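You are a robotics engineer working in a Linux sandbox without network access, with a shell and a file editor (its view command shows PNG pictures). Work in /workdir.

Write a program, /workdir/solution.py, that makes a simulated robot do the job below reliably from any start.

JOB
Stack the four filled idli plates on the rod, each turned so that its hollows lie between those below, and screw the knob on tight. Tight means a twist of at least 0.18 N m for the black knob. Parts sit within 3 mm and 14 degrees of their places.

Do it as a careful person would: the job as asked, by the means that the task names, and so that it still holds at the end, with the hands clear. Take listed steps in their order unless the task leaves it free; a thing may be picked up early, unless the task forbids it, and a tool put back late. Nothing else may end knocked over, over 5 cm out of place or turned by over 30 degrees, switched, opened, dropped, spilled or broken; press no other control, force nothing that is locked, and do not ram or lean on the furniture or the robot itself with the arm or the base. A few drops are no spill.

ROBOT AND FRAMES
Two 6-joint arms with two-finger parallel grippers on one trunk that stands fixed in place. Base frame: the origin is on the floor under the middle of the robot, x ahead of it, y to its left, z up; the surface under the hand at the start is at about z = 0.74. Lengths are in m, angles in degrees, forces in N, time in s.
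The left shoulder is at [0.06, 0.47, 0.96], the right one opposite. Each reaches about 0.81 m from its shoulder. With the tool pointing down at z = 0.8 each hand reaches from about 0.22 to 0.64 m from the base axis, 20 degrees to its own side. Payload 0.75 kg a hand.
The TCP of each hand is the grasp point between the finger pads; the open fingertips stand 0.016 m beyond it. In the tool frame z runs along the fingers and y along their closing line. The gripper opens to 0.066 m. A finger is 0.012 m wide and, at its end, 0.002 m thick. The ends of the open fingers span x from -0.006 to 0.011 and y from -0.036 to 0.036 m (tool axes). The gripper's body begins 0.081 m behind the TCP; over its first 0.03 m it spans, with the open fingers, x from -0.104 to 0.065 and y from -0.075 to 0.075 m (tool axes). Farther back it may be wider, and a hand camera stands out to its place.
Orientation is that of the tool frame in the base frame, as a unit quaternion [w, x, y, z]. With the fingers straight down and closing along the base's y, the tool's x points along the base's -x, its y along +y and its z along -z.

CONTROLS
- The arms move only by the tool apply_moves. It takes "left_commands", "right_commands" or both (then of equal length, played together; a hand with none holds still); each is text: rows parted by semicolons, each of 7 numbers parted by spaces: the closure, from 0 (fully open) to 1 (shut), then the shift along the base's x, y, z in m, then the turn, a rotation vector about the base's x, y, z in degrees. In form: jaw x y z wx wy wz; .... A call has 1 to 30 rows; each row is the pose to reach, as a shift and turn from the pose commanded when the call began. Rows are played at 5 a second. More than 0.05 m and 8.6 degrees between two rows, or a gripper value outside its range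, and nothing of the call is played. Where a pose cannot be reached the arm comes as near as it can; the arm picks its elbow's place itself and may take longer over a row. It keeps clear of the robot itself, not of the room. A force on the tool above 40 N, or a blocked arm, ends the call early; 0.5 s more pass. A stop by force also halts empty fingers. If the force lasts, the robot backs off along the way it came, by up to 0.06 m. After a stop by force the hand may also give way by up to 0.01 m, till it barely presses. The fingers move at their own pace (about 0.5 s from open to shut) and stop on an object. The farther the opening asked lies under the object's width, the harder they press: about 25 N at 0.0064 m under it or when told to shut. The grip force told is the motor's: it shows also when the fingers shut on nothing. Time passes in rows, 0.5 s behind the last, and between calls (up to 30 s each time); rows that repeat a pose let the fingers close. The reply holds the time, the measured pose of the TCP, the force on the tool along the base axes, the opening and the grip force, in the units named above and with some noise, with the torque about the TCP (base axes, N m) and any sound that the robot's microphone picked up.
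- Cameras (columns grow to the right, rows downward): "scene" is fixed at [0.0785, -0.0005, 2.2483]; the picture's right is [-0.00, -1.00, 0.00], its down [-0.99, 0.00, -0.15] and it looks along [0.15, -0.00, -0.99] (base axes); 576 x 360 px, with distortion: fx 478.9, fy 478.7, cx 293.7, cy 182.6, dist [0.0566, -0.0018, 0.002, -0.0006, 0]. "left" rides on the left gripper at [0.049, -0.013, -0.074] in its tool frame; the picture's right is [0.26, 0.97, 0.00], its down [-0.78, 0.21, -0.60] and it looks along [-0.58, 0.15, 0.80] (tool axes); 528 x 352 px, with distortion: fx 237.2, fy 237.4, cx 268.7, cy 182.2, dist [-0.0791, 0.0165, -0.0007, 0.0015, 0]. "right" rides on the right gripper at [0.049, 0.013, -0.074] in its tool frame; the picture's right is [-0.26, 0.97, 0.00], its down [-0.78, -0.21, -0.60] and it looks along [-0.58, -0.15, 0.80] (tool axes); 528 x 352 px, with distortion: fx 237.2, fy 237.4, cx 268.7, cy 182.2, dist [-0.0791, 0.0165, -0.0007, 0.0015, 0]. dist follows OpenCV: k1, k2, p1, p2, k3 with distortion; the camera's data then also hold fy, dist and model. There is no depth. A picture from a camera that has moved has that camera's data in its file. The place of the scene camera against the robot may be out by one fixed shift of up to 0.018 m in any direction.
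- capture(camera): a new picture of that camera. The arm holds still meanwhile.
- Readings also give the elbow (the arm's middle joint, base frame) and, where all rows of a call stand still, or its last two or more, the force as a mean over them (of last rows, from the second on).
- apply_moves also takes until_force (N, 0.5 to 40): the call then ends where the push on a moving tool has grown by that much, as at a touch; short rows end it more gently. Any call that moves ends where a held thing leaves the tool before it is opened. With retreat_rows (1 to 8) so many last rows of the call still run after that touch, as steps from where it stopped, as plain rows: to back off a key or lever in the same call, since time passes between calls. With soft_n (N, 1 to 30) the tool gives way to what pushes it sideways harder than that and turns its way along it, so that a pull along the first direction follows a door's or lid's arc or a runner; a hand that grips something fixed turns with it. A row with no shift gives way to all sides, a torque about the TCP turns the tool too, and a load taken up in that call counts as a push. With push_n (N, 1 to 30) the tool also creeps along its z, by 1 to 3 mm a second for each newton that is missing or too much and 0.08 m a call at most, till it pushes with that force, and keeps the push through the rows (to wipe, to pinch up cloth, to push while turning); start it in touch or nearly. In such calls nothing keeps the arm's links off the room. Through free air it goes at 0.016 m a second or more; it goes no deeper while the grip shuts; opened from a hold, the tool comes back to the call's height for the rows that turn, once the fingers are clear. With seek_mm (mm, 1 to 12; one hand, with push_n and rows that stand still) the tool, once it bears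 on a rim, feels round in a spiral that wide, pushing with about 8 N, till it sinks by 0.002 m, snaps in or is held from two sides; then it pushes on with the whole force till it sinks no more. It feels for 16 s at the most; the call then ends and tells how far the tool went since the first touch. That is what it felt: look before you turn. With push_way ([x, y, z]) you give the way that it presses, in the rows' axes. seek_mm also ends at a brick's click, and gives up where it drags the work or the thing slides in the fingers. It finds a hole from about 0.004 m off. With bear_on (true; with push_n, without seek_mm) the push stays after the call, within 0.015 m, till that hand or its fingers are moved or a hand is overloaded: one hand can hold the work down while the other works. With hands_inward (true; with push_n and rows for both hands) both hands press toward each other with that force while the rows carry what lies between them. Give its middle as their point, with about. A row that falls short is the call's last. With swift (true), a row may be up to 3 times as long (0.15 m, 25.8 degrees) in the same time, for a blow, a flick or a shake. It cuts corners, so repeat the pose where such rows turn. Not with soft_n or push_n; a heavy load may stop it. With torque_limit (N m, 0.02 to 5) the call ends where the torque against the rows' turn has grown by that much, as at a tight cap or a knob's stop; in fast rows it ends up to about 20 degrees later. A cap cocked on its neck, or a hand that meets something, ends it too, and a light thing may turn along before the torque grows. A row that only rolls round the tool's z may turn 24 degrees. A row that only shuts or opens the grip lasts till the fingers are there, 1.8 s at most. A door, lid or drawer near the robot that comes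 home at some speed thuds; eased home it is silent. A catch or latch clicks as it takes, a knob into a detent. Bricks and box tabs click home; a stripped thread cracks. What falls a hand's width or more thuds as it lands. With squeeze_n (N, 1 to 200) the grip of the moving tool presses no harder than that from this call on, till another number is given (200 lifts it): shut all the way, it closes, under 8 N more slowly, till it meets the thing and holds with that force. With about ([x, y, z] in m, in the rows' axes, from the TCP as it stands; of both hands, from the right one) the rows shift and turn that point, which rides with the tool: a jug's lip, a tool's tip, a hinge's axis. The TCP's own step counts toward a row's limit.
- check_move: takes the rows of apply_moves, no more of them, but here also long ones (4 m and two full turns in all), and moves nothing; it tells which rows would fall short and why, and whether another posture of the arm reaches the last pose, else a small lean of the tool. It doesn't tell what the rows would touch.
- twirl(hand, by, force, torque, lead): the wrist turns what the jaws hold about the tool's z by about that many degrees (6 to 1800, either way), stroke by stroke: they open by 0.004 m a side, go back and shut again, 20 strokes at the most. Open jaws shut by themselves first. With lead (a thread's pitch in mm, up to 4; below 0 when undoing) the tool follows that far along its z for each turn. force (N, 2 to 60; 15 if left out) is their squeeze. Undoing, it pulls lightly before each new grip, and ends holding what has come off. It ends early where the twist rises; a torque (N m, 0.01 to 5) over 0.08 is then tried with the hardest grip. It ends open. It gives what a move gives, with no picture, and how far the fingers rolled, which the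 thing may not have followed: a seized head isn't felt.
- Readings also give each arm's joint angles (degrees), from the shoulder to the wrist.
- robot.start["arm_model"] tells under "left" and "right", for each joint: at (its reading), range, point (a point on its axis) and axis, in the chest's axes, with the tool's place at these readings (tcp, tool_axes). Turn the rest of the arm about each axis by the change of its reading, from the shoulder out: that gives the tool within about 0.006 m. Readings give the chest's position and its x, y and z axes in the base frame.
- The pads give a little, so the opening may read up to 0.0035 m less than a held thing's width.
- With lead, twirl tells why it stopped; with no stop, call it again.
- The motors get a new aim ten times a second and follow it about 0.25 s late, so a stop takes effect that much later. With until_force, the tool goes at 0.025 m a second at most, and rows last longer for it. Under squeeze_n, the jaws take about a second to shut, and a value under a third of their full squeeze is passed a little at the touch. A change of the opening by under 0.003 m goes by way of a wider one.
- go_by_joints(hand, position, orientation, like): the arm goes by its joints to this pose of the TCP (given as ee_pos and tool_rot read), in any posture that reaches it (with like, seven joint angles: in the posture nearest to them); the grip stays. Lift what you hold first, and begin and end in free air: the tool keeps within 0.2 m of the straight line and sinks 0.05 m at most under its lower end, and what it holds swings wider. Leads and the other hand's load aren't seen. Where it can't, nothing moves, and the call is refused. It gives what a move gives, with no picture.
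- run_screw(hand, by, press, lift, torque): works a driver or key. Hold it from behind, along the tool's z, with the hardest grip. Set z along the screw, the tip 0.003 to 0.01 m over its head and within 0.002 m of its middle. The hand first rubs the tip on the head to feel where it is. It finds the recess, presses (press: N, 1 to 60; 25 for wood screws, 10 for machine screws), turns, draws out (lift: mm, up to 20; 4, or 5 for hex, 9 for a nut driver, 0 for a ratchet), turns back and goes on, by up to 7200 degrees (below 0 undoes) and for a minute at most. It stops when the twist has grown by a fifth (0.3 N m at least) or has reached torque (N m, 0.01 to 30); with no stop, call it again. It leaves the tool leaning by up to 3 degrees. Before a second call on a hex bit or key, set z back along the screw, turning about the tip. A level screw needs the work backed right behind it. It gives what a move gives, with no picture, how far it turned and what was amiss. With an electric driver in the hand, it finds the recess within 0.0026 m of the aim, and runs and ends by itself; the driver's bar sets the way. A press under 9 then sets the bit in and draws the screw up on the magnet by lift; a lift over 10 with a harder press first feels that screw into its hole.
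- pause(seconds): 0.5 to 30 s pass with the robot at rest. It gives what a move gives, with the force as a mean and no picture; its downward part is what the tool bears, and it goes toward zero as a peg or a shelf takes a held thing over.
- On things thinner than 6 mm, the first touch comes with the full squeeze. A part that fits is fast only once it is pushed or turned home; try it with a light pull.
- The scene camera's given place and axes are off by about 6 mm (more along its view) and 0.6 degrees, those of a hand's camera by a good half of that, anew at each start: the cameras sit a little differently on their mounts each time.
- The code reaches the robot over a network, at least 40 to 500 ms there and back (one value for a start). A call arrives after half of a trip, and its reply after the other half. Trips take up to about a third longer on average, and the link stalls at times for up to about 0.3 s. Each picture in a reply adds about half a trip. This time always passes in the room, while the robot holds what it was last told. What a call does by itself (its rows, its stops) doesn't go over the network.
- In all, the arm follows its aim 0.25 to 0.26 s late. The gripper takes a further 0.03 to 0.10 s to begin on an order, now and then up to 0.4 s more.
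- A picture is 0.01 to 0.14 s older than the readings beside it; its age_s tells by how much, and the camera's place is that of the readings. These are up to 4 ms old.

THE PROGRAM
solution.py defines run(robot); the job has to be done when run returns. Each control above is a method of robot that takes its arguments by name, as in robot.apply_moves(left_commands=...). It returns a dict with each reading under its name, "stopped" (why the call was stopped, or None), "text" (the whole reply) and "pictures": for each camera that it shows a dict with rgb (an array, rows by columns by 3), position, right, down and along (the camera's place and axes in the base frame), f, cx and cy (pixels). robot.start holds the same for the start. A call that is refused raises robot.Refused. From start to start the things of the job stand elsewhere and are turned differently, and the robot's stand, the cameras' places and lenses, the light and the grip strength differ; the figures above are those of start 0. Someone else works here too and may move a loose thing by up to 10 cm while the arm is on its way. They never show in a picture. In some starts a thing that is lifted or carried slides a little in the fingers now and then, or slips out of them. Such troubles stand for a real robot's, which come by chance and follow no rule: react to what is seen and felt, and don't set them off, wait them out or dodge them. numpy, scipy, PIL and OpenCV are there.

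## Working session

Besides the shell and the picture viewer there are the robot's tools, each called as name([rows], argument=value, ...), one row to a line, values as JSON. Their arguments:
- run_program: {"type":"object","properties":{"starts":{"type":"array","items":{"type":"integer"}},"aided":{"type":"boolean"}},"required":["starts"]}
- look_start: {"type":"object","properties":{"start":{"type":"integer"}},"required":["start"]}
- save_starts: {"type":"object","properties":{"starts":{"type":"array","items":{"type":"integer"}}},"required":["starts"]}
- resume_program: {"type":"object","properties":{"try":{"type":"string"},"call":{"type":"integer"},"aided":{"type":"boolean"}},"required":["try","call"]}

Start 0 reads:
t: 0.0
left_ee_pos: [0.3743, 0.1871, 0.9991]
left_tool_rot: [-0.004, 0.001, 1.0, 0.004]
left_wrist_force: [1.1, 0.6, 0.4]
left_moment: [-0.01, -0.01, 0.02]
left_opening: 0.0659
left_gripper_force: 0.0
left_joint angles: [42.0, 13.5, 0.0, 83.9, 0.0, 83.3, 41.9]
left_elbow: [0.1564, 0.3824, 1.2384]
right_ee_pos: [0.3195, -0.1533, 1.0658]
right_tool_rot: [-0.003, -0.001, 1.0, -0.005]
right_wrist_force: [-0.3, 0.4, 0.7]
right_moment: [-0.02, -0.02, -0.04]
right_opening: 0.0659
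right_gripper_force: 0.1
right_joint angles: [50.7, 10.3, 0.0, 75.7, -0.1, 94.7, 50.6]
right_elbow: [0.1324, -0.3828, 1.2437]
chest position: [-0.0001, 0.0001, 0.9599]
chest axes: [[1.0, 0.0004, 0.0], [-0.0004, 1.0, 0.0], [0.0, 0.0, 1.0]]
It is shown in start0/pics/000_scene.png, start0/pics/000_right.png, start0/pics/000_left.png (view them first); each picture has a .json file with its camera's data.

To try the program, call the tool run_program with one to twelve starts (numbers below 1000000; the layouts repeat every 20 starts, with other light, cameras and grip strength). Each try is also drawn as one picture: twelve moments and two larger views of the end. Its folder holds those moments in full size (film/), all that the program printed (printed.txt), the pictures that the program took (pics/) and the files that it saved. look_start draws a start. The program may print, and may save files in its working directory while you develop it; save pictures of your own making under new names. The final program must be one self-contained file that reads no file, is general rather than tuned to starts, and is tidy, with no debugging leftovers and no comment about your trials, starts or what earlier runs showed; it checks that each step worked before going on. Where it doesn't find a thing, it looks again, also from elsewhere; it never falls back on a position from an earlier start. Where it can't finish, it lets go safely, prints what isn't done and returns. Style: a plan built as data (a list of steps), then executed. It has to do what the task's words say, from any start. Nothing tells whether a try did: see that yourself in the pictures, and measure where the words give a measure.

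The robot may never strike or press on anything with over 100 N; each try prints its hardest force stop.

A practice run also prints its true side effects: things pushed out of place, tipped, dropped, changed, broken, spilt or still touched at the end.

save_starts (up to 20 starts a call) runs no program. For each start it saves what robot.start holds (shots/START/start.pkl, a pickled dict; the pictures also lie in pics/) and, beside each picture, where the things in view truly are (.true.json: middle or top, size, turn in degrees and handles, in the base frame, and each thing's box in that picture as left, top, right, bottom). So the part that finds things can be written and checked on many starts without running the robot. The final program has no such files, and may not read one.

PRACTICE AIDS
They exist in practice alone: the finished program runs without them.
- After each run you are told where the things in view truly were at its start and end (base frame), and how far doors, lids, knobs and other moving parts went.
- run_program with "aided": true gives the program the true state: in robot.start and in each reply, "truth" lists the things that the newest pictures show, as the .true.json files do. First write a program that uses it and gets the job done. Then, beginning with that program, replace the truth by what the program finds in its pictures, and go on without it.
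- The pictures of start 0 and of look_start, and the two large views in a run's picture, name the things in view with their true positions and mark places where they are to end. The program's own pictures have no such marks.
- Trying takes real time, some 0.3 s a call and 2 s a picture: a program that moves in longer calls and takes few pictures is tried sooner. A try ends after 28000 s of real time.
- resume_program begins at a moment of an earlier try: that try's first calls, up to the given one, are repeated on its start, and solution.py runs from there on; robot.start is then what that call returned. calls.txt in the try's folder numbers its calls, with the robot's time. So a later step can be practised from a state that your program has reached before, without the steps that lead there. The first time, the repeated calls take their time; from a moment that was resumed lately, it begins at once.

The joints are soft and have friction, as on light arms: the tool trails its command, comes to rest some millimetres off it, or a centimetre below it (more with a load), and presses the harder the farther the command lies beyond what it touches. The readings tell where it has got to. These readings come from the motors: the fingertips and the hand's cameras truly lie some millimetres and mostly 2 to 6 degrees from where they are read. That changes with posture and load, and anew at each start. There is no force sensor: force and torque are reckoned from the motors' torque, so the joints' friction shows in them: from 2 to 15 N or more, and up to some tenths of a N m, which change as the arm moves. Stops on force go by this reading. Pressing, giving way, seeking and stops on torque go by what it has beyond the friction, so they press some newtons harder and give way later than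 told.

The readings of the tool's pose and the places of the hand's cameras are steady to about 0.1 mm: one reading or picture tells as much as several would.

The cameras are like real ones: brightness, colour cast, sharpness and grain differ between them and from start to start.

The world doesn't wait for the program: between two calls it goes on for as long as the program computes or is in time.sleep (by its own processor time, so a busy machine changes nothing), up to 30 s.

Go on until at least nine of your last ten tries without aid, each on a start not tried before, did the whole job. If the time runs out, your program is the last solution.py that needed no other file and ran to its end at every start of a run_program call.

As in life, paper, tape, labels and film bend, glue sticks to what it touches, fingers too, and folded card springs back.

```bash
cd /workdir; ls -laR . | head -50; cat start0/pics/*.json; nproc; free -g; python3 -c "import numpy, scipy, cv2, PIL; print(numpy.__version__, scipy.__version__, cv2.__version__, PIL.__version__)"; python3 --version
```

```text
.:
total 16
drwxr-xr-x  4 agent agent 4096 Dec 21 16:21 .
drwxr-xr-x 22 root  root  4096 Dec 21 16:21 ..
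drwxr-xr-x  2 agent agent 4096 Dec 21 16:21 pics
drwxr-xr-x  3 agent agent 4096 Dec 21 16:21 start0

./pics:
total 8
drwxr-xr-x 2 agent agent 4096 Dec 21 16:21 .
drwxr-xr-x 4 agent agent 4096 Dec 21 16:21 ..

./start0:
total 12
drwxr-xr-x 3 agent agent 4096 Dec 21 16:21 .
drwxr-xr-x 4 agent agent 4096 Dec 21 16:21 ..
drwxr-xr-x 2 agent agent 4096 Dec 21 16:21 pics

./start0/pics:
total 756
drwxr-xr-x 2 agent agent   4096 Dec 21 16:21 .
drwxr-xr-x 3 agent agent   4096 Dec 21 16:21 ..
-rw-r--r-- 1 agent agent    276 Jan  1  1970 000_left.json
-rw-r--r-- 1 agent agent 235759 Jan  1  1970 000_left.png
-rw-r--r-- 1 agent agent    280 Jan  1  1970 000_right.json
-rw-r--r-- 1 agent agent 246507 Jan  1  1970 000_right.png
-rw-r--r-- 1 agent agent    275 Jan  1  1970 000_scene.json
-rw-r--r-- 1 agent agent 265986 Jan  1  1970 000_scene.png
{"position": [0.3253, 0.1737, 1.0737], "right": [-0.2555, 0.9668, 0.0102], "down": [0.7817, 0.2003, 0.5906], "along": [0.5689, 0.1589, -0.8069], "f": 237.2, "cx": 268.7, "cy": 182.2, "fy": 237.4, "dist": [-0.0791, 0.0165, -0.0007, 0.0015, 0], "model": "radial", "age_s": 0.03}{"position": [0.2705, -0.1405, 1.1402], "right": [0.2537, 0.9672, -0.0129], "down": [0.7801, -0.1968, 0.5939], "along": [0.5719, -0.1608, -0.8044], "f": 237.2, "cx": 268.7, "cy": 182.2, "fy": 237.4, "dist": [-0.0791, 0.0165, -0.0007, 0.0015, 0], "model": "radial", "age_s": 0.042}{"position": [0.0785, -0.0005, 2.2483], "right": [-0.0032, -1.0, 0.0], "down": [-0.9883, 0.0031, -0.1524], "along": [0.1524, -0.0005, -0.9883], "f": 478.9, "cx": 293.7, "cy": 182.6, "fy": 478.7, "dist": [0.0566, -0.0018, 0.002, -0.0006, 0], "model": "radial", "age_s": 0.086}2
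               total        used        free      shared  buff/cache   available
Mem:               3           0           3           0           0           3
Swap:              0           0           0
2.3.5 1.16.1 4.12.0 12.3.0
Python 3.13.15
```

View /workdir/start0/pics/000_scene.png

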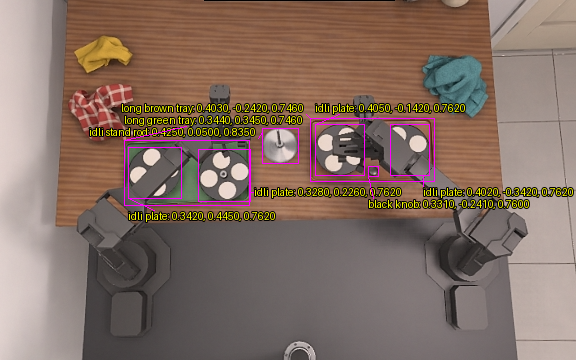

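View /workdir/start0/pics/000_left.png

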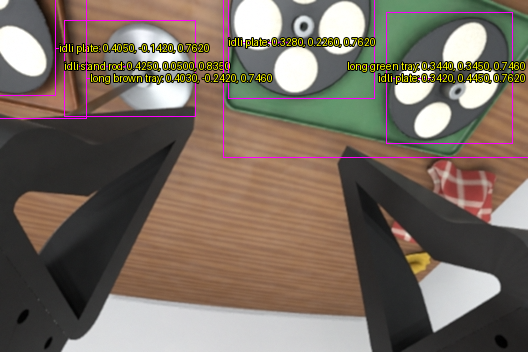

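View /workdir/start0/pics/000_right.png

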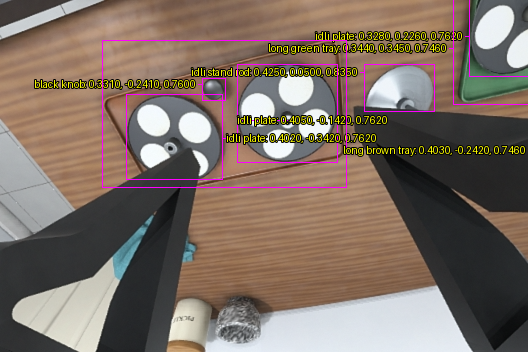

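save_starts(starts=[0,1,2,3,4,5,6,7,8,9,10,11,12,13,14,15,16,17,18,19])

```text
shots/0: start.pkl, pics/000_scene.true.json, pics/000_right.true.json, pics/000_left.true.json
shots/1: start.pkl, pics/000_scene.true.json, pics/000_right.true.json, pics/000_left.true.json
shots/2: start.pkl, pics/000_scene.true.json, pics/000_right.true.json, pics/000_left.true.json
shots/3: start.pkl, pics/000_scene.true.json, pics/000_right.true.json, pics/000_left.true.json
shots/4: start.pkl, pics/000_scene.true.json, pics/000_right.true.json, pics/000_left.true.json
shots/5: start.pkl, pics/000_scene.true.json, pics/000_right.true.json, pics/000_left.true.json
shots/6: start.pkl, pics/000_scene.true.json, pics/000_right.true.json, pics/000_left.true.json
shots/7: start.pkl, pics/000_scene.true.json, pics/000_right.true.json, pics/000_left.true.json
shots/8: start.pkl, pics/000_scene.true.json, pics/000_right.true.json, pics/000_left.true.json
shots/9: start.pkl, pics/000_scene.true.json, pics/000_right.true.json, pics/000_left.true.json
shots/10: start.pkl, pics/000_scene.true.json, pics/000_right.true.json, pics/000_left.true.json
shots/11: start.pkl, pics/000_scene.true.json, pics/000_right.true.json, pics/000_left.true.json
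shots/12: start.pkl, pics/000_scene.true.json, pics/000_right.true.json, pics/000_left.true.json
shots/13: start.pkl, pics/000_scene.true.json, pics/000_right.true.json, pics/000_left.true.json
shots/14: start.pkl, pics/000_scene.true.json, pics/000_right.true.json, pics/000_left.true.json
shots/15: start.pkl, pics/000_scene.true.json, pics/000_right.true.json, pics/000_left.true.json
shots/16: start.pkl, pics/000_scene.true.json, pics/000_right.true.json, pics/000_left.true.json
shots/17: start.pkl, pics/000_scene.true.json, pics/000_right.true.json, pics/000_left.true.json
shots/18: start.pkl, pics/000_scene.true.json, pics/000_right.true.json, pics/000_left.true.json
shots/19: start.pkl, pics/000_scene.true.json, pics/000_right.true.json, pics/000_left.true.json
```

```bash
cd /workdir; ls -R shots/0; cat shots/0/pics/000_scene.true.json; echo; python3 -c "
import pickle,pprint
s=pickle.load(open('shots/0/start.pkl','rb'))
for k,v in s.items():
    if k=='pictures':
        for c,p in v.items():
            print(c,{kk:(vv if kk!='rgb' else vv.shape) for kk,vv in p.items()})
    else:
        print(k); pprint.pprint(v,width=200)
"
```

```text
shots/0:
pics
start.pkl

shots/0/pics:
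000_left.json
000_left.png
000_left.true.json
000_right.json
000_right.png
000_right.true.json
000_scene.json
000_scene.png
000_scene.true.json
{"time_s": 0.0, "things": [{"name": "idli stand rod", "centre": [0.425, 0.05, 0.835], "size": [0.116, 0.116, 0.19], "yaw": -91.0, "tilt": 0, "foot_top_z": [0.74, 0.93], "box": [262, 128, 298, 163]}, {"name": "idli plate", "centre": [0.342, 0.445, 0.762], "size": [0.164, 0.164, 0.036], "yaw": 101.0, "tilt": 0, "foot_top_z": [0.744, 0.78], "box": [128, 147, 181, 198]}, {"name": "idli plate", "centre": [0.328, 0.226, 0.762], "size": [0.164, 0.164, 0.036], "yaw": -169.0, "tilt": 1, "foot_top_z": [0.743, 0.781], "box": [198, 149, 250, 201]}, {"name": "idli plate", "centre": [0.405, -0.142, 0.762], "size": [0.164, 0.164, 0.036], "yaw": 152.0, "tilt": 0, "foot_top_z": [0.744, 0.78], "box": [315, 124, 364, 175]}, {"name": "idli plate", "centre": [0.402, -0.342, 0.762], "size": [0.164, 0.164, 0.036], "yaw": 110.0, "tilt": 0, "foot_top_z": [0.744, 0.78], "box": [390, 124, 429, 175]}, {"name": "black knob", "centre": [0.331, -0.241, 0.76], "size": [0.032, 0.032, 0.033], "yaw": 89.0, "tilt": 0, "foot_top_z": [0.744, 0.777], "box": [368, 166, 378, 176]}, {"name": "long green tray", "centre": [0.344, 0.345, 0.746], "size": [0.39, 0.2, 0.013], "yaw": -89.0, "tilt": 0, "foot_top_z": [0.74, 0.753], "box": [124, 140, 249, 205]}, {"name": "long brown tray", "centre": [0.403, -0.242, 0.746], "size": [0.39, 0.2, 0.013], "yaw": -91.0, "tilt": 0, "foot_top_z": [0.74, 0.753], "box": [310, 118, 434, 181]}]}
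stopped
None
text
('t: 0.0\n'
 'left_ee_pos: [0.3743, 0.1871, 0.9991]\n'
 'left_tool_rot: [-0.004, 0.001, 1.0, 0.004]\n'
 'left_wrist_force: [1.1, 0.6, 0.4]\n'
 'left_moment: [-0.01, -0.01, 0.02]\n'
 'left_opening: 0.0659\n'
 'left_gripper_force: 0.0\n'
 'left_joint angles: [42.0, 13.5, 0.0, 83.9, 0.0, 83.3, 41.9]\n'
 'left_elbow: [0.1564, 0.3824, 1.2384]\n'
 'right_ee_pos: [0.3195, -0.1533, 1.0658]\n'
 'right_tool_rot: [-0.003, -0.001, 1.0, -0.005]\n'
 'right_wrist_force: [-0.3, 0.4, 0.7]\n'
 'right_moment: [-0.02, -0.02, -0.04]\n'
 'right_opening: 0.0659\n'
 'right_gripper_force: 0.1\n'
 'right_joint angles: [50.7, 10.3, 0.0, 75.7, -0.1, 94.7, 50.6]\n'
 'right_elbow: [0.1324, -0.3828, 1.2437]\n'
 'chest position: [-0.0001, 0.0001, 0.9599]\n'
 'chest axes: [[1.0, 0.0004, 0.0], [-0.0004, 1.0, 0.0], [0.0, 0.0, 1.0]]')
t
0.0
left_ee_pos
[0.3743, 0.1871, 0.9991]
left_tool_rot
[-0.004, 0.001, 1.0, 0.004]
left_wrist_force
[1.1, 0.6, 0.4]
left_moment
[-0.01, -0.01, 0.02]
left_opening
0.0659
left_gripper_force
0.0
left_joint angles
[42.0, 13.5, 0.0, 83.9, 0.0, 83.3, 41.9]
left_elbow
[0.1564, 0.3824, 1.2384]
right_ee_pos
[0.3195, -0.1533, 1.0658]
right_tool_rot
[-0.003, -0.001, 1.0, -0.005]
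right_wrist_force
[-0.3, 0.4, 0.7]
right_moment
[-0.02, -0.02, -0.04]
right_opening
0.0659
right_gripper_force
0.1
right_joint angles
[50.7, 10.3, 0.0, 75.7, -0.1, 94.7, 50.6]
right_elbow
[0.1324, -0.3828, 1.2437]
chest position
[-0.0001, 0.0001, 0.9599]
chest axes
[[1.0, 0.0004, 0.0], [-0.0004, 1.0, 0.0], [0.0, 0.0, 1.0]]
scene {'position': array([ 7.8500e-02, -5.0000e-04,  2.2483e+00]), 'right': array([-0.0032, -1.    ,  0.    ]), 'down': array([-0.9883,  0.0031, -0.1524]), 'along': array([ 1.524e-01, -5.000e-04, -9.883e-01]), 'f': 478.9, 'cx': 293.7, 'cy': 182.6, 'fy': 478.7, 'dist': array([ 0.0566, -0.0018,  0.002 , -0.0006,  0.    ]), 'model': 'radial', 'age_s': 0.086, 'rgb': (360, 576, 3)}
right {'position': array([ 0.2705, -0.1405,  1.1402]), 'right': array([ 0.2537,  0.9672, -0.0129]), 'down': array([ 0.7801, -0.1968,  0.5939]), 'along': array([ 0.5719, -0.1608, -0.8044]), 'f': 237.2, 'cx': 268.7, 'cy': 182.2, 'fy': 237.4, 'dist': array([-0.0791,  0.0165, -0.0007,  0.0015,  0.    ]), 'model': 'radial', 'age_s': 0.042, 'rgb': (352, 528, 3)}
left {'position': array([0.3253, 0.1737, 1.0737]), 'right': array([-0.2555,  0.9668,  0.0102]), 'down': array([0.7817, 0.2003, 0.5906]), 'along': array([ 0.5689,  0.1589, -0.8069]), 'f': 237.2, 'cx': 268.7, 'cy': 182.2, 'fy': 237.4, 'dist': array([-0.0791,  0.0165, -0.0007,  0.0015,  0.    ]), 'model': 'radial', 'age_s': 0.03, 'rgb': (352, 528, 3)}
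arm_model
{'left': {'at': [42.04, 13.52, 0.0, 83.95, -0.02, 83.27, 41.9],
          'axis': [[0.0, 0.0, -1.0], [0.6696, 0.7427, 0.0], [0.0, 0.0, 0.0], [0.6696, 0.7427, 0.0], [-0.7364, 0.6639, 0.13], [0.6696, 0.7427, 0.0003], [0.0094, -0.0089, 0.9999]],
          'point': [[0.06, 0.47, -0.048], [0.06, 0.47, 0.0], [0.06, 0.47, 0.0], [0.1551, 0.3843, 0.2778], [0.3024, 0.2515, 0.2518], [0.376, 0.1851, 0.2388], [0.3751, 0.186, 0.134]],
          'range': [[-175.0, 175.0], [-104.0, 70.0], [0.0, 0.0], [2.0, 178.0], [-175.0, 175.0], [-105.0, 126.0], [-175.0, 175.0]],
          'slides': [False, False, False, False, False, False, False],
          'tcp': [0.3742, 0.1869, 0.039],
          'tool_axes': [[-1.0, 0.0016, 0.0086], [0.0017, 1.0, 0.0089], [-0.0086, 0.0089, -0.9999]]},
 'right': {'at': [50.74, 10.31, 0.0, 75.69, -0.12, 94.68, 50.62],
           'axis': [[0.0, 0.0, 1.0], [-0.7743, 0.6328, 0.0], [0.0, 0.0, 0.0], [-0.7743, 0.6328, 0.0], [0.6313, 0.7724, 0.0698], [-0.7742, 0.6329, -0.0021], [-0.0059, -0.0106, -0.9999]],
           'point': [[0.06, -0.47, -0.0481], [0.06, -0.47, 0.0], [0.06, -0.47, 0.0], [0.1311, -0.3831, 0.2845], [0.2573, -0.2286, 0.2984], [0.3204, -0.1513, 0.3054], [0.3198, -0.1524, 0.2007]],
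           'range': [[-175.0, 175.0], [-104.0, 70.0], [0.0, 0.0], [2.0, 178.0], [-175.0, 175.0], [-105.0, 126.0], [-175.0, 175.0]],
           'slides': [False, False, False, False, False, False, False],
           'tcp': [0.3193, -0.1535, 0.1057],
           'tool_axes': [[-1.0, -0.0012, 0.0051], [-0.0012, 0.9999, -0.0106], [-0.0051, -0.0106, -0.9999]]}}
```

```bash
cd /workdir; python3 -c "
import json,pickle
import numpy as np
from PIL import Image
for i in range(20):
    t=json.load(open(f'shots/{i}/pics/000_scene.true.json'))
    s=pickle.load(open(f'shots/{i}/start.pkl','rb'))
    print('---',i,s['left_ee_pos'],s['right_ee_pos'],s['chest position'],s['pictures']['scene']['position'],s['pictures']['scene']['f'], s['arm_model']['left']['point'][1])
    for th in t['things']:
        print('   ',th['name'],th['centre'],th['size'],th['yaw'],th['tilt'],th['foot_top_z'],{k:v for k,v in th.items() if k not in ('name','centre','size','yaw','tilt','foot_top_z','box')})
ims=[Image.open(f'shots/{i}/pics/000_scene.png') for i in range(20)]
for k in range(2):
    M=Image.new('RGB',(576*3,360*4))
    for j,im in enumerate(ims[k*10:k*10+10]):
        M.paste(im,((j%3)*576,(j//3)*360))
    M.save(f'/tmp/m{k}.png')
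"
```

```text
--- 0 [0.3743, 0.1871, 0.9991] [0.3195, -0.1533, 1.0658] [-0.0001, 0.0001, 0.9599] [ 7.8500e-02 -5.0000e-04  2.2483e+00] 478.9 [0.06, 0.47, 0.0]
    idli stand rod [0.425, 0.05, 0.835] [0.116, 0.116, 0.19] -91.0 0 [0.74, 0.93] {}
    idli plate [0.342, 0.445, 0.762] [0.164, 0.164, 0.036] 101.0 0 [0.744, 0.78] {}
    idli plate [0.328, 0.226, 0.762] [0.164, 0.164, 0.036] -169.0 1 [0.743, 0.781] {}
    idli plate [0.405, -0.142, 0.762] [0.164, 0.164, 0.036] 152.0 0 [0.744, 0.78] {}
    idli plate [0.402, -0.342, 0.762] [0.164, 0.164, 0.036] 110.0 0 [0.744, 0.78] {}
    black knob [0.331, -0.241, 0.76] [0.032, 0.032, 0.033] 89.0 0 [0.744, 0.777] {}
    long green tray [0.344, 0.345, 0.746] [0.39, 0.2, 0.013] -89.0 0 [0.74, 0.753] {}
    long brown tray [0.403, -0.242, 0.746] [0.39, 0.2, 0.013] -91.0 0 [0.74, 0.753] {}
--- 1 [0.4143, 0.2823, 0.9915] [0.2838, -0.0585, 1.0392] [0.0, -0.0001, 0.9601] [ 0.1637 -0.1126  1.9128] 476.6 [0.06, 0.47, 0.0]
    idli stand rod [0.456, 0.093, 0.835] [0.116, 0.116, 0.19] -62.0 0 [0.74, 0.93] {}
    idli plate [0.364, 0.515, 0.762] [0.164, 0.164, 0.036] 97.0 0 [0.744, 0.78] {}
    idli plate [0.354, 0.316, 0.762] [0.164, 0.164, 0.036] 119.0 0 [0.744, 0.78] {}
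    idli plate [0.458, -0.125, 0.762] [0.164, 0.164, 0.036] 154.0 0 [0.744, 0.78] {}
    idli plate [0.464, -0.325, 0.762] [0.164, 0.164, 0.036] 112.0 0 [0.744, 0.78] {}
    black knob [0.389, -0.226, 0.76] [0.032, 0.032, 0.033] 91.0 0 [0.744, 0.777] {}
    long green tray [0.359, 0.416, 0.746] [0.39, 0.2, 0.013] -93.0 0 [0.74, 0.753] {}
    long brown tray [0.461, -0.225, 0.746] [0.39, 0.2, 0.013] -89.0 0 [0.74, 0.753] {}
--- 2 [0.2707, 0.1048, 1.0776] [0.3204, -0.1518, 1.0574] [0.0, -0.0, 0.96] [ 0.5613 -0.1542  1.8583] 452.1 [0.06, 0.47, 0.0]
    idli stand rod [0.475, 0.062, 0.835] [0.116, 0.116, 0.19] -92.0 0 [0.74, 0.93] {}
    idli plate [0.386, 0.495, 0.762] [0.164, 0.164, 0.036] 95.0 0 [0.744, 0.78] {}
    idli plate [0.369, 0.295, 0.762] [0.164, 0.164, 0.036] 117.0 0 [0.744, 0.78] {}
    idli plate [0.421, -0.138, 0.762] [0.164, 0.164, 0.036] 144.0 0 [0.744, 0.78] {}
    idli plate [0.392, -0.336, 0.762] [0.164, 0.164, 0.036] 102.0 0 [0.744, 0.78] {}
    black knob [0.335, -0.227, 0.76] [0.032, 0.032, 0.033] 81.0 0 [0.744, 0.777] {}
    long brown tray [0.407, -0.237, 0.746] [0.39, 0.2, 0.013] -99.0 0 [0.74, 0.753] {}
--- 3 [0.3281, 0.1329, 1.0497] [0.2788, -0.0777, 1.0655] [-0.0001, 0.0, 0.9601] [0.6975 0.0099 1.8712] 478.9 [0.06, 0.47, 0.0]
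    idli stand rod [0.499, 0.069, 0.835] [0.116, 0.116, 0.19] -91.0 0 [0.74, 0.93] {}
    idli plate [0.435, 0.506, 0.762] [0.164, 0.164, 0.036] 177.0 0 [0.744, 0.78] {}
    idli plate [0.45, 0.295, 0.762] [0.164, 0.164, 0.036] 122.0 0 [0.744, 0.78] {}
    idli plate [0.498, -0.119, 0.762] [0.164, 0.164, 0.036] 150.0 0 [0.744, 0.78] {}
    idli plate [0.486, -0.318, 0.762] [0.164, 0.164, 0.036] 108.0 0 [0.744, 0.78] {}
    black knob [0.42, -0.214, 0.76] [0.032, 0.032, 0.033] 87.0 0 [0.744, 0.777] {}
    long brown tray [0.492, -0.219, 0.746] [0.39, 0.2, 0.013] -93.0 0 [0.74, 0.753] {}
    long green tray [0.45, 0.395, 0.746] [0.39, 0.2, 0.013] -90.0 0 [0.74, 0.753] {}
--- 4 [0.2736, 0.097, 1.0597] [0.3243, -0.1421, 1.0448] [-0.0001, 0.0, 0.9598] [ 0.4043 -0.1305  1.9006] 367.2 [0.06, 0.47, 0.0]
    idli stand rod [0.519, 0.038, 0.835] [0.116, 0.116, 0.19] -97.0 0 [0.74, 0.93] {}
    idli plate [0.368, 0.448, 0.762] [0.164, 0.164, 0.036] 103.0 0 [0.744, 0.78] {}
    idli plate [0.379, 0.249, 0.762] [0.164, 0.164, 0.036] 125.0 0 [0.744, 0.78] {}
    idli plate [0.393, -0.171, 0.762] [0.164, 0.164, 0.036] 156.0 0 [0.744, 0.78] {}
    idli plate [0.403, -0.37, 0.762] [0.164, 0.164, 0.036] 114.0 0 [0.744, 0.78] {}
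    black knob [0.326, -0.274, 0.76] [0.032, 0.032, 0.033] 93.0 0 [0.744, 0.777] {}
    long brown tray [0.398, -0.271, 0.746] [0.39, 0.2, 0.013] -87.0 0 [0.74, 0.753] {}
    long green tray [0.374, 0.349, 0.746] [0.39, 0.2, 0.013] -87.0 0 [0.74, 0.753] {}
--- 5 [0.285, 0.0532, 1.0648] [0.3556, -0.2195, 1.0505] [-0.0, 0.0002, 0.9599] [ 0.6141 -0.1203  2.254 ] 478.9 [0.06, 0.47, 0.0]
    idli stand rod [0.423, 0.001, 0.835] [0.116, 0.116, 0.19] -104.0 0 [0.74, 0.93] {}
    idli plate [0.33, 0.426, 0.762] [0.164, 0.164, 0.036] 103.0 0 [0.744, 0.78] {}
    idli plate [0.339, 0.226, 0.762] [0.164, 0.164, 0.036] 125.0 0 [0.744, 0.78] {}
    idli plate [0.394, -0.23, 0.762] [0.164, 0.164, 0.036] 153.0 0 [0.744, 0.78] {}
    idli plate [0.394, -0.43, 0.762] [0.164, 0.164, 0.036] 111.0 0 [0.744, 0.78] {}
    black knob [0.322, -0.33, 0.76] [0.032, 0.032, 0.033] 90.0 0 [0.744, 0.777] {}
    long brown tray [0.394, -0.33, 0.746] [0.39, 0.2, 0.013] -90.0 0 [0.74, 0.753] {}
    long green tray [0.334, 0.326, 0.746] [0.39, 0.2, 0.013] -87.0 0 [0.74, 0.753] {}
--- 6 [0.3127, 0.1672, 1.0774] [0.3477, -0.0656, 1.0025] [0.0, 0.0001, 0.96] [ 0.3808 -0.0689  1.9041] 307.4 [0.06, 0.47, 0.0]
    idli stand rod [0.466, 0.105, 0.835] [0.116, 0.116, 0.19] -84.0 0 [0.74, 0.93] {}
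    idli plate [0.39, 0.529, 0.762] [0.164, 0.164, 0.036] 95.0 0 [0.744, 0.78] {}
    idli plate [0.372, 0.33, 0.762] [0.164, 0.164, 0.036] 117.0 0 [0.744, 0.78] {}
    idli plate [0.429, -0.098, 0.762] [0.164, 0.164, 0.036] 149.0 0 [0.744, 0.78] {}
    idli plate [0.416, -0.298, 0.762] [0.164, 0.164, 0.036] 107.0 0 [0.744, 0.78] {}
    black knob [0.351, -0.193, 0.76] [0.032, 0.032, 0.033] 86.0 0 [0.744, 0.777] {}
    long brown tray [0.422, -0.198, 0.746] [0.39, 0.2, 0.013] -94.0 0 [0.74, 0.753] {}
    long green tray [0.381, 0.429, 0.746] [0.39, 0.2, 0.013] -95.0 0 [0.74, 0.753] {}
--- 7 [0.3739, 0.1882, 1.0083] [0.333, -0.1198, 1.0303] [-0.0001, -0.0002, 0.9601] [0.6033 0.2484 1.8881] 428.0 [0.06, 0.47, 0.0]
    idli stand rod [0.529, 0.1, 0.835] [0.116, 0.116, 0.19] -92.0 0 [0.74, 0.93] {}
    idli plate [0.375, 0.498, 0.762] [0.164, 0.164, 0.036] 97.0 0 [0.744, 0.78] {}
    idli plate [0.356, 0.279, 0.763] [0.164, 0.164, 0.036] -175.0 1 [0.743, 0.782] {}
    idli plate [0.411, -0.137, 0.762] [0.164, 0.164, 0.036] 162.0 0 [0.744, 0.78] {}
    idli plate [0.443, -0.334, 0.762] [0.164, 0.164, 0.036] 120.0 0 [0.744, 0.78] {}
    black knob [0.356, -0.247, 0.76] [0.032, 0.032, 0.033] 99.0 0 [0.744, 0.777] {}
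    long brown tray [0.427, -0.235, 0.746] [0.39, 0.2, 0.013] -81.0 0 [0.74, 0.753] {}
    long green tray [0.37, 0.398, 0.746] [0.39, 0.2, 0.013] -93.0 0 [0.74, 0.753] {}
--- 8 [0.3437, 0.0861, 1.0323] [0.3808, -0.2575, 0.9916] [0.0003, 0.0001, 0.9601] [0.2115 0.0057 2.266 ] 478.9 [0.06, 0.47, 0.0]
    idli stand rod [0.529, -0.027, 0.835] [0.116, 0.116, 0.19] -67.0 0 [0.74, 0.93] {}
    idli plate [0.403, 0.393, 0.762] [0.164, 0.164, 0.036] 100.0 0 [0.744, 0.78] {}
    idli plate [0.403, 0.193, 0.762] [0.164, 0.164, 0.036] 122.0 0 [0.744, 0.78] {}
    idli plate [0.477, -0.231, 0.762] [0.164, 0.164, 0.036] 151.0 0 [0.744, 0.78] {}
    idli plate [0.471, -0.431, 0.762] [0.164, 0.164, 0.036] 109.0 0 [0.744, 0.78] {}
    black knob [0.402, -0.329, 0.76] [0.032, 0.032, 0.033] 88.0 0 [0.744, 0.777] {}
    long brown tray [0.474, -0.331, 0.746] [0.39, 0.2, 0.013] -92.0 0 [0.74, 0.753] {}
    long green tray [0.403, 0.293, 0.746] [0.39, 0.2, 0.013] -90.0 0 [0.74, 0.753] {}
--- 9 [0.2844, 0.0567, 1.043] [0.3712, -0.1915, 0.9956] [-0.0002, 0.0002, 0.9599] [ 0.5924 -0.136   1.8787] 478.9 [0.06, 0.47, 0.0]
    idli stand rod [0.469, -0.026, 0.835] [0.116, 0.116, 0.19] -118.0 0 [0.74, 0.93] {}
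    idli plate [0.372, 0.417, 0.762] [0.164, 0.164, 0.036] 99.0 0 [0.744, 0.78] {}
    idli plate [0.368, 0.217, 0.762] [0.164, 0.164, 0.036] 121.0 0 [0.744, 0.78] {}
    idli plate [0.443, -0.244, 0.762] [0.164, 0.164, 0.036] 139.0 0 [0.744, 0.78] {}
    idli plate [0.394, -0.438, 0.762] [0.164, 0.164, 0.036] 97.0 0 [0.744, 0.78] {}
    black knob [0.349, -0.324, 0.76] [0.032, 0.032, 0.033] 76.0 0 [0.744, 0.777] {}
    long brown tray [0.418, -0.341, 0.746] [0.39, 0.2, 0.013] -104.0 0 [0.74, 0.753] {}
    long green tray [0.37, 0.317, 0.746] [0.39, 0.2, 0.013] -91.0 0 [0.74, 0.753] {}
--- 10 [0.3808, 0.1724, 0.9986] [0.3353, -0.113, 0.9896] [-0.0002, 0.0001, 0.9599] [0.4801 0.1966 1.8751] 426.5 [0.06, 0.47, 0.0]
    idli stand rod [0.45, 0.048, 0.835] [0.116, 0.116, 0.19] -83.0 0 [0.74, 0.93] {}
    idli plate [0.377, 0.444, 0.762] [0.164, 0.164, 0.036] 103.0 0 [0.744, 0.78] {}
    idli plate [0.388, 0.244, 0.762] [0.164, 0.164, 0.036] 125.0 0 [0.744, 0.78] {}
    idli plate [0.46, -0.154, 0.762] [0.164, 0.164, 0.036] 140.0 0 [0.744, 0.78] {}
    idli plate [0.414, -0.348, 0.762] [0.164, 0.164, 0.036] 98.0 0 [0.744, 0.78] {}
    black knob [0.367, -0.234, 0.76] [0.032, 0.032, 0.033] 77.0 0 [0.744, 0.777] {}
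    long brown tray [0.437, -0.251, 0.746] [0.39, 0.2, 0.013] -103.0 0 [0.74, 0.753] {}
    long green tray [0.382, 0.344, 0.746] [0.39, 0.2, 0.013] -87.0 0 [0.74, 0.753] {}
--- 11 [0.3417, 0.0946, 1.0241] [0.3608, -0.2634, 0.9896] [0.0001, 0.0001, 0.9601] [ 0.683  -0.048   1.8663] 478.9 [0.06, 0.47, 0.0]
    idli stand rod [0.419, -0.005, 0.835] [0.116, 0.116, 0.19] -163.0 0 [0.74, 0.93] {}
    idli plate [0.376, 0.396, 0.762] [0.164, 0.164, 0.036] 105.0 0 [0.744, 0.78] {}
    idli plate [0.392, 0.197, 0.762] [0.164, 0.164, 0.036] 127.0 0 [0.744, 0.78] {}
    idli plate [0.458, -0.225, 0.762] [0.164, 0.164, 0.036] 147.0 0 [0.744, 0.78] {}
    idli plate [0.437, -0.424, 0.762] [0.164, 0.164, 0.036] 105.0 0 [0.744, 0.78] {}
    black knob [0.376, -0.318, 0.76] [0.032, 0.032, 0.033] 84.0 0 [0.744, 0.777] {}
    long brown tray [0.448, -0.325, 0.746] [0.39, 0.2, 0.013] -96.0 0 [0.74, 0.753] {}
    long green tray [0.384, 0.297, 0.746] [0.39, 0.2, 0.013] -85.0 0 [0.74, 0.753] {}
--- 12 [0.3888, 0.1536, 0.9594] [0.3345, -0.1174, 1.0449] [0.0, -0.0, 0.9598] [0.7125 0.1562 2.2392] 478.9 [0.06, 0.47, 0.0]
    idli stand rod [0.532, 0.031, 0.835] [0.116, 0.116, 0.19] -107.0 0 [0.74, 0.93] {}
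    idli plate [0.424, 0.463, 0.762] [0.164, 0.164, 0.036] 97.0 0 [0.744, 0.78] {}
    idli plate [0.413, 0.264, 0.762] [0.164, 0.164, 0.036] 119.0 0 [0.744, 0.78] {}
    idli plate [0.456, -0.169, 0.762] [0.164, 0.164, 0.036] 159.0 0 [0.744, 0.78] {}
    idli plate [0.478, -0.368, 0.762] [0.164, 0.164, 0.036] 117.0 0 [0.744, 0.78] {}
    black knob [0.396, -0.277, 0.76] [0.032, 0.032, 0.033] 96.0 0 [0.744, 0.777] {}
    long green tray [0.419, 0.364, 0.746] [0.39, 0.2, 0.013] -93.0 0 [0.74, 0.753] {}
    long brown tray [0.467, -0.269, 0.746] [0.39, 0.2, 0.013] -84.0 0 [0.74, 0.753] {}
--- 13 [0.4186, 0.356, 1.0724] [0.3475, -0.0689, 1.0398] [-0.0002, 0.0, 0.9597] [ 0.4391 -0.1838  1.8418] 320.6 [0.06, 0.47, 0.0]
    idli stand rod [0.479, 0.154, 0.835] [0.116, 0.116, 0.19] -83.0 0 [0.74, 0.93] {}
    idli plate [0.339, 0.554, 0.762] [0.164, 0.164, 0.036] 97.0 0 [0.744, 0.78] {}
    idli plate [0.329, 0.354, 0.762] [0.164, 0.164, 0.036] 119.0 0 [0.744, 0.78] {}
    idli plate [0.373, -0.043, 0.762] [0.164, 0.164, 0.036] 155.0 0 [0.744, 0.78] {}
    idli plate [0.382, -0.243, 0.762] [0.164, 0.164, 0.036] 113.0 0 [0.744, 0.78] {}
    black knob [0.305, -0.146, 0.76] [0.032, 0.032, 0.033] 92.0 0 [0.744, 0.777] {}
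    long brown tray [0.377, -0.143, 0.746] [0.39, 0.2, 0.013] -88.0 0 [0.74, 0.753] {}
    long green tray [0.334, 0.454, 0.746] [0.39, 0.2, 0.013] -93.0 0 [0.74, 0.753] {}
--- 14 [0.284, 0.0585, 1.062] [0.3285, -0.259, 1.0887] [-0.0001, -0.0001, 0.96] [ 0.6702 -0.1961  1.8387] 478.9 [0.06, 0.47, 0.0]
    idli stand rod [0.473, -0.064, 0.835] [0.116, 0.116, 0.19] -64.0 0 [0.74, 0.93] {}
    idli plate [0.344, 0.362, 0.762] [0.164, 0.164, 0.036] 101.0 0 [0.744, 0.78] {}
    idli plate [0.347, 0.162, 0.762] [0.164, 0.164, 0.036] 123.0 0 [0.744, 0.78] {}
    idli plate [0.359, -0.289, 0.762] [0.164, 0.164, 0.036] 145.0 0 [0.744, 0.78] {}
    idli plate [0.33, -0.487, 0.762] [0.164, 0.164, 0.036] 103.0 0 [0.744, 0.78] {}
    black knob [0.274, -0.378, 0.76] [0.032, 0.032, 0.033] 82.0 0 [0.744, 0.777] {}
    long brown tray [0.345, -0.388, 0.746] [0.39, 0.2, 0.013] -98.0 0 [0.74, 0.753] {}
    long green tray [0.346, 0.262, 0.746] [0.39, 0.2, 0.013] -89.0 0 [0.74, 0.753] {}
--- 15 [0.2738, 0.0955, 1.0547] [0.315, -0.1621, 1.0385] [0.0002, 0.0001, 0.9601] [0.571  0.0058 1.8985] 478.9 [0.06, 0.47, 0.0]
    idli stand rod [0.415, 0.021, 0.835] [0.116, 0.116, 0.19] -95.0 0 [0.74, 0.93] {}
    idli plate [0.328, 0.462, 0.762] [0.164, 0.164, 0.036] 102.0 0 [0.744, 0.78] {}
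    idli plate [0.336, 0.262, 0.762] [0.164, 0.164, 0.036] 124.0 0 [0.744, 0.78] {}
    idli plate [0.391, -0.181, 0.762] [0.164, 0.164, 0.036] 152.0 0 [0.744, 0.78] {}
    idli plate [0.386, -0.381, 0.762] [0.164, 0.164, 0.036] 110.0 0 [0.744, 0.78] {}
    black knob [0.317, -0.28, 0.76] [0.032, 0.032, 0.033] 89.0 0 [0.744, 0.777] {}
    long brown tray [0.389, -0.281, 0.746] [0.39, 0.2, 0.013] -91.0 0 [0.74, 0.753] {}
    long green tray [0.332, 0.362, 0.746] [0.39, 0.2, 0.013] -88.0 0 [0.74, 0.753] {}
--- 16 [0.3781, 0.1792, 1.0112] [0.3373, -0.1086, 1.0041] [-0.0, 0.0002, 0.96] [ 0.277  -0.1237  2.2681] 478.9 [0.06, 0.47, 0.0]
    idli stand rod [0.442, 0.089, 0.835] [0.116, 0.116, 0.19] -98.0 0 [0.74, 0.93] {}
    idli plate [0.368, 0.492, 0.762] [0.164, 0.164, 0.036] 99.0 0 [0.744, 0.78] {}
    idli plate [0.364, 0.292, 0.762] [0.164, 0.164, 0.036] 121.0 0 [0.744, 0.78] {}
    idli plate [0.394, -0.116, 0.762] [0.164, 0.164, 0.036] 173.0 0 [0.744, 0.78] {}
    idli plate [0.471, -0.318, 0.762] [0.164, 0.164, 0.036] 112.0 0 [0.744, 0.78] {}
    black knob [0.36, -0.235, 0.76] [0.032, 0.032, 0.033] 110.0 0 [0.744, 0.777] {}
    long brown tray [0.428, -0.21, 0.746] [0.39, 0.2, 0.013] -70.0 0 [0.74, 0.753] {}
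    long green tray [0.366, 0.392, 0.746] [0.39, 0.2, 0.013] -91.0 0 [0.74, 0.753] {}
--- 17 [0.2768, 0.0873, 1.0574] [0.3217, -0.1477, 1.0483] [0.0001, 0.0001, 0.96] [ 0.3081 -0.093   1.9337] 446.6 [0.06, 0.47, 0.0]
    idli stand rod [0.489, 0.025, 0.835] [0.116, 0.116, 0.19] -86.0 0 [0.74, 0.93] {}
    idli plate [0.379, 0.429, 0.762] [0.164, 0.164, 0.036] 96.0 0 [0.744, 0.78] {}
    idli plate [0.366, 0.23, 0.762] [0.164, 0.164, 0.036] 118.0 0 [0.744, 0.78] {}
    idli plate [0.415, -0.197, 0.762] [0.164, 0.164, 0.036] 163.0 0 [0.744, 0.78] {}
    idli plate [0.451, -0.394, 0.762] [0.164, 0.164, 0.036] 121.0 0 [0.744, 0.78] {}
    black knob [0.362, -0.309, 0.76] [0.032, 0.032, 0.033] 100.0 0 [0.744, 0.777] {}
    long brown tray [0.433, -0.296, 0.746] [0.39, 0.2, 0.013] -80.0 0 [0.74, 0.753] {}
    long green tray [0.373, 0.33, 0.746] [0.39, 0.2, 0.013] -94.0 0 [0.74, 0.753] {}
--- 18 [0.3697, 0.1949, 0.9837] [0.375, -0.1849, 0.9986] [0.0001, 0.0, 0.96] [ 0.0364 -0.1245  2.2387] 478.9 [0.06, 0.47, 0.0]
    idli stand rod [0.388, 0.064, 0.835] [0.116, 0.116, 0.19] -90.0 0 [0.74, 0.93] {}
    idli plate [0.339, 0.472, 0.762] [0.164, 0.164, 0.036] 102.0 0 [0.744, 0.78] {}
    idli plate [0.345, 0.272, 0.762] [0.164, 0.164, 0.036] 124.0 0 [0.744, 0.78] {}
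    idli plate [0.434, -0.146, 0.762] [0.164, 0.164, 0.036] 151.0 0 [0.744, 0.78] {}
    idli plate [0.428, -0.346, 0.762] [0.164, 0.164, 0.036] 109.0 0 [0.744, 0.78] {}
    black knob [0.359, -0.244, 0.76] [0.032, 0.032, 0.033] 88.0 0 [0.744, 0.777] {}
    long brown tray [0.431, -0.246, 0.746] [0.39, 0.2, 0.013] -92.0 0 [0.74, 0.753] {}
    long green tray [0.342, 0.372, 0.746] [0.39, 0.2, 0.013] -88.0 0 [0.74, 0.753] {}
--- 19 [0.3873, 0.274, 1.0463] [0.3317, -0.1243, 1.0434] [-0.0, 0.0001, 0.9601] [0.6578 0.2647 1.8727] 474.1 [0.06, 0.47, 0.0]
    idli stand rod [0.484, 0.105, 0.835] [0.116, 0.116, 0.19] -64.0 0 [0.74, 0.93] {}
    idli plate [0.378, 0.515, 0.762] [0.164, 0.164, 0.036] 99.0 0 [0.744, 0.78] {}
    idli plate [0.375, 0.315, 0.762] [0.164, 0.164, 0.036] 121.0 0 [0.744, 0.78] {}
    idli plate [0.47, -0.099, 0.762] [0.164, 0.164, 0.036] 154.0 0 [0.744, 0.78] {}
    idli plate [0.472, -0.299, 0.762] [0.164, 0.164, 0.036] 112.0 0 [0.744, 0.78] {}
    black knob [0.399, -0.199, 0.76] [0.032, 0.032, 0.033] 91.0 0 [0.744, 0.777] {}
    long green tray [0.377, 0.415, 0.746] [0.39, 0.2, 0.013] -91.0 0 [0.74, 0.753] {}
    long brown tray [0.471, -0.199, 0.746] [0.39, 0.2, 0.013] -89.0 0 [0.74, 0.753] {}
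```

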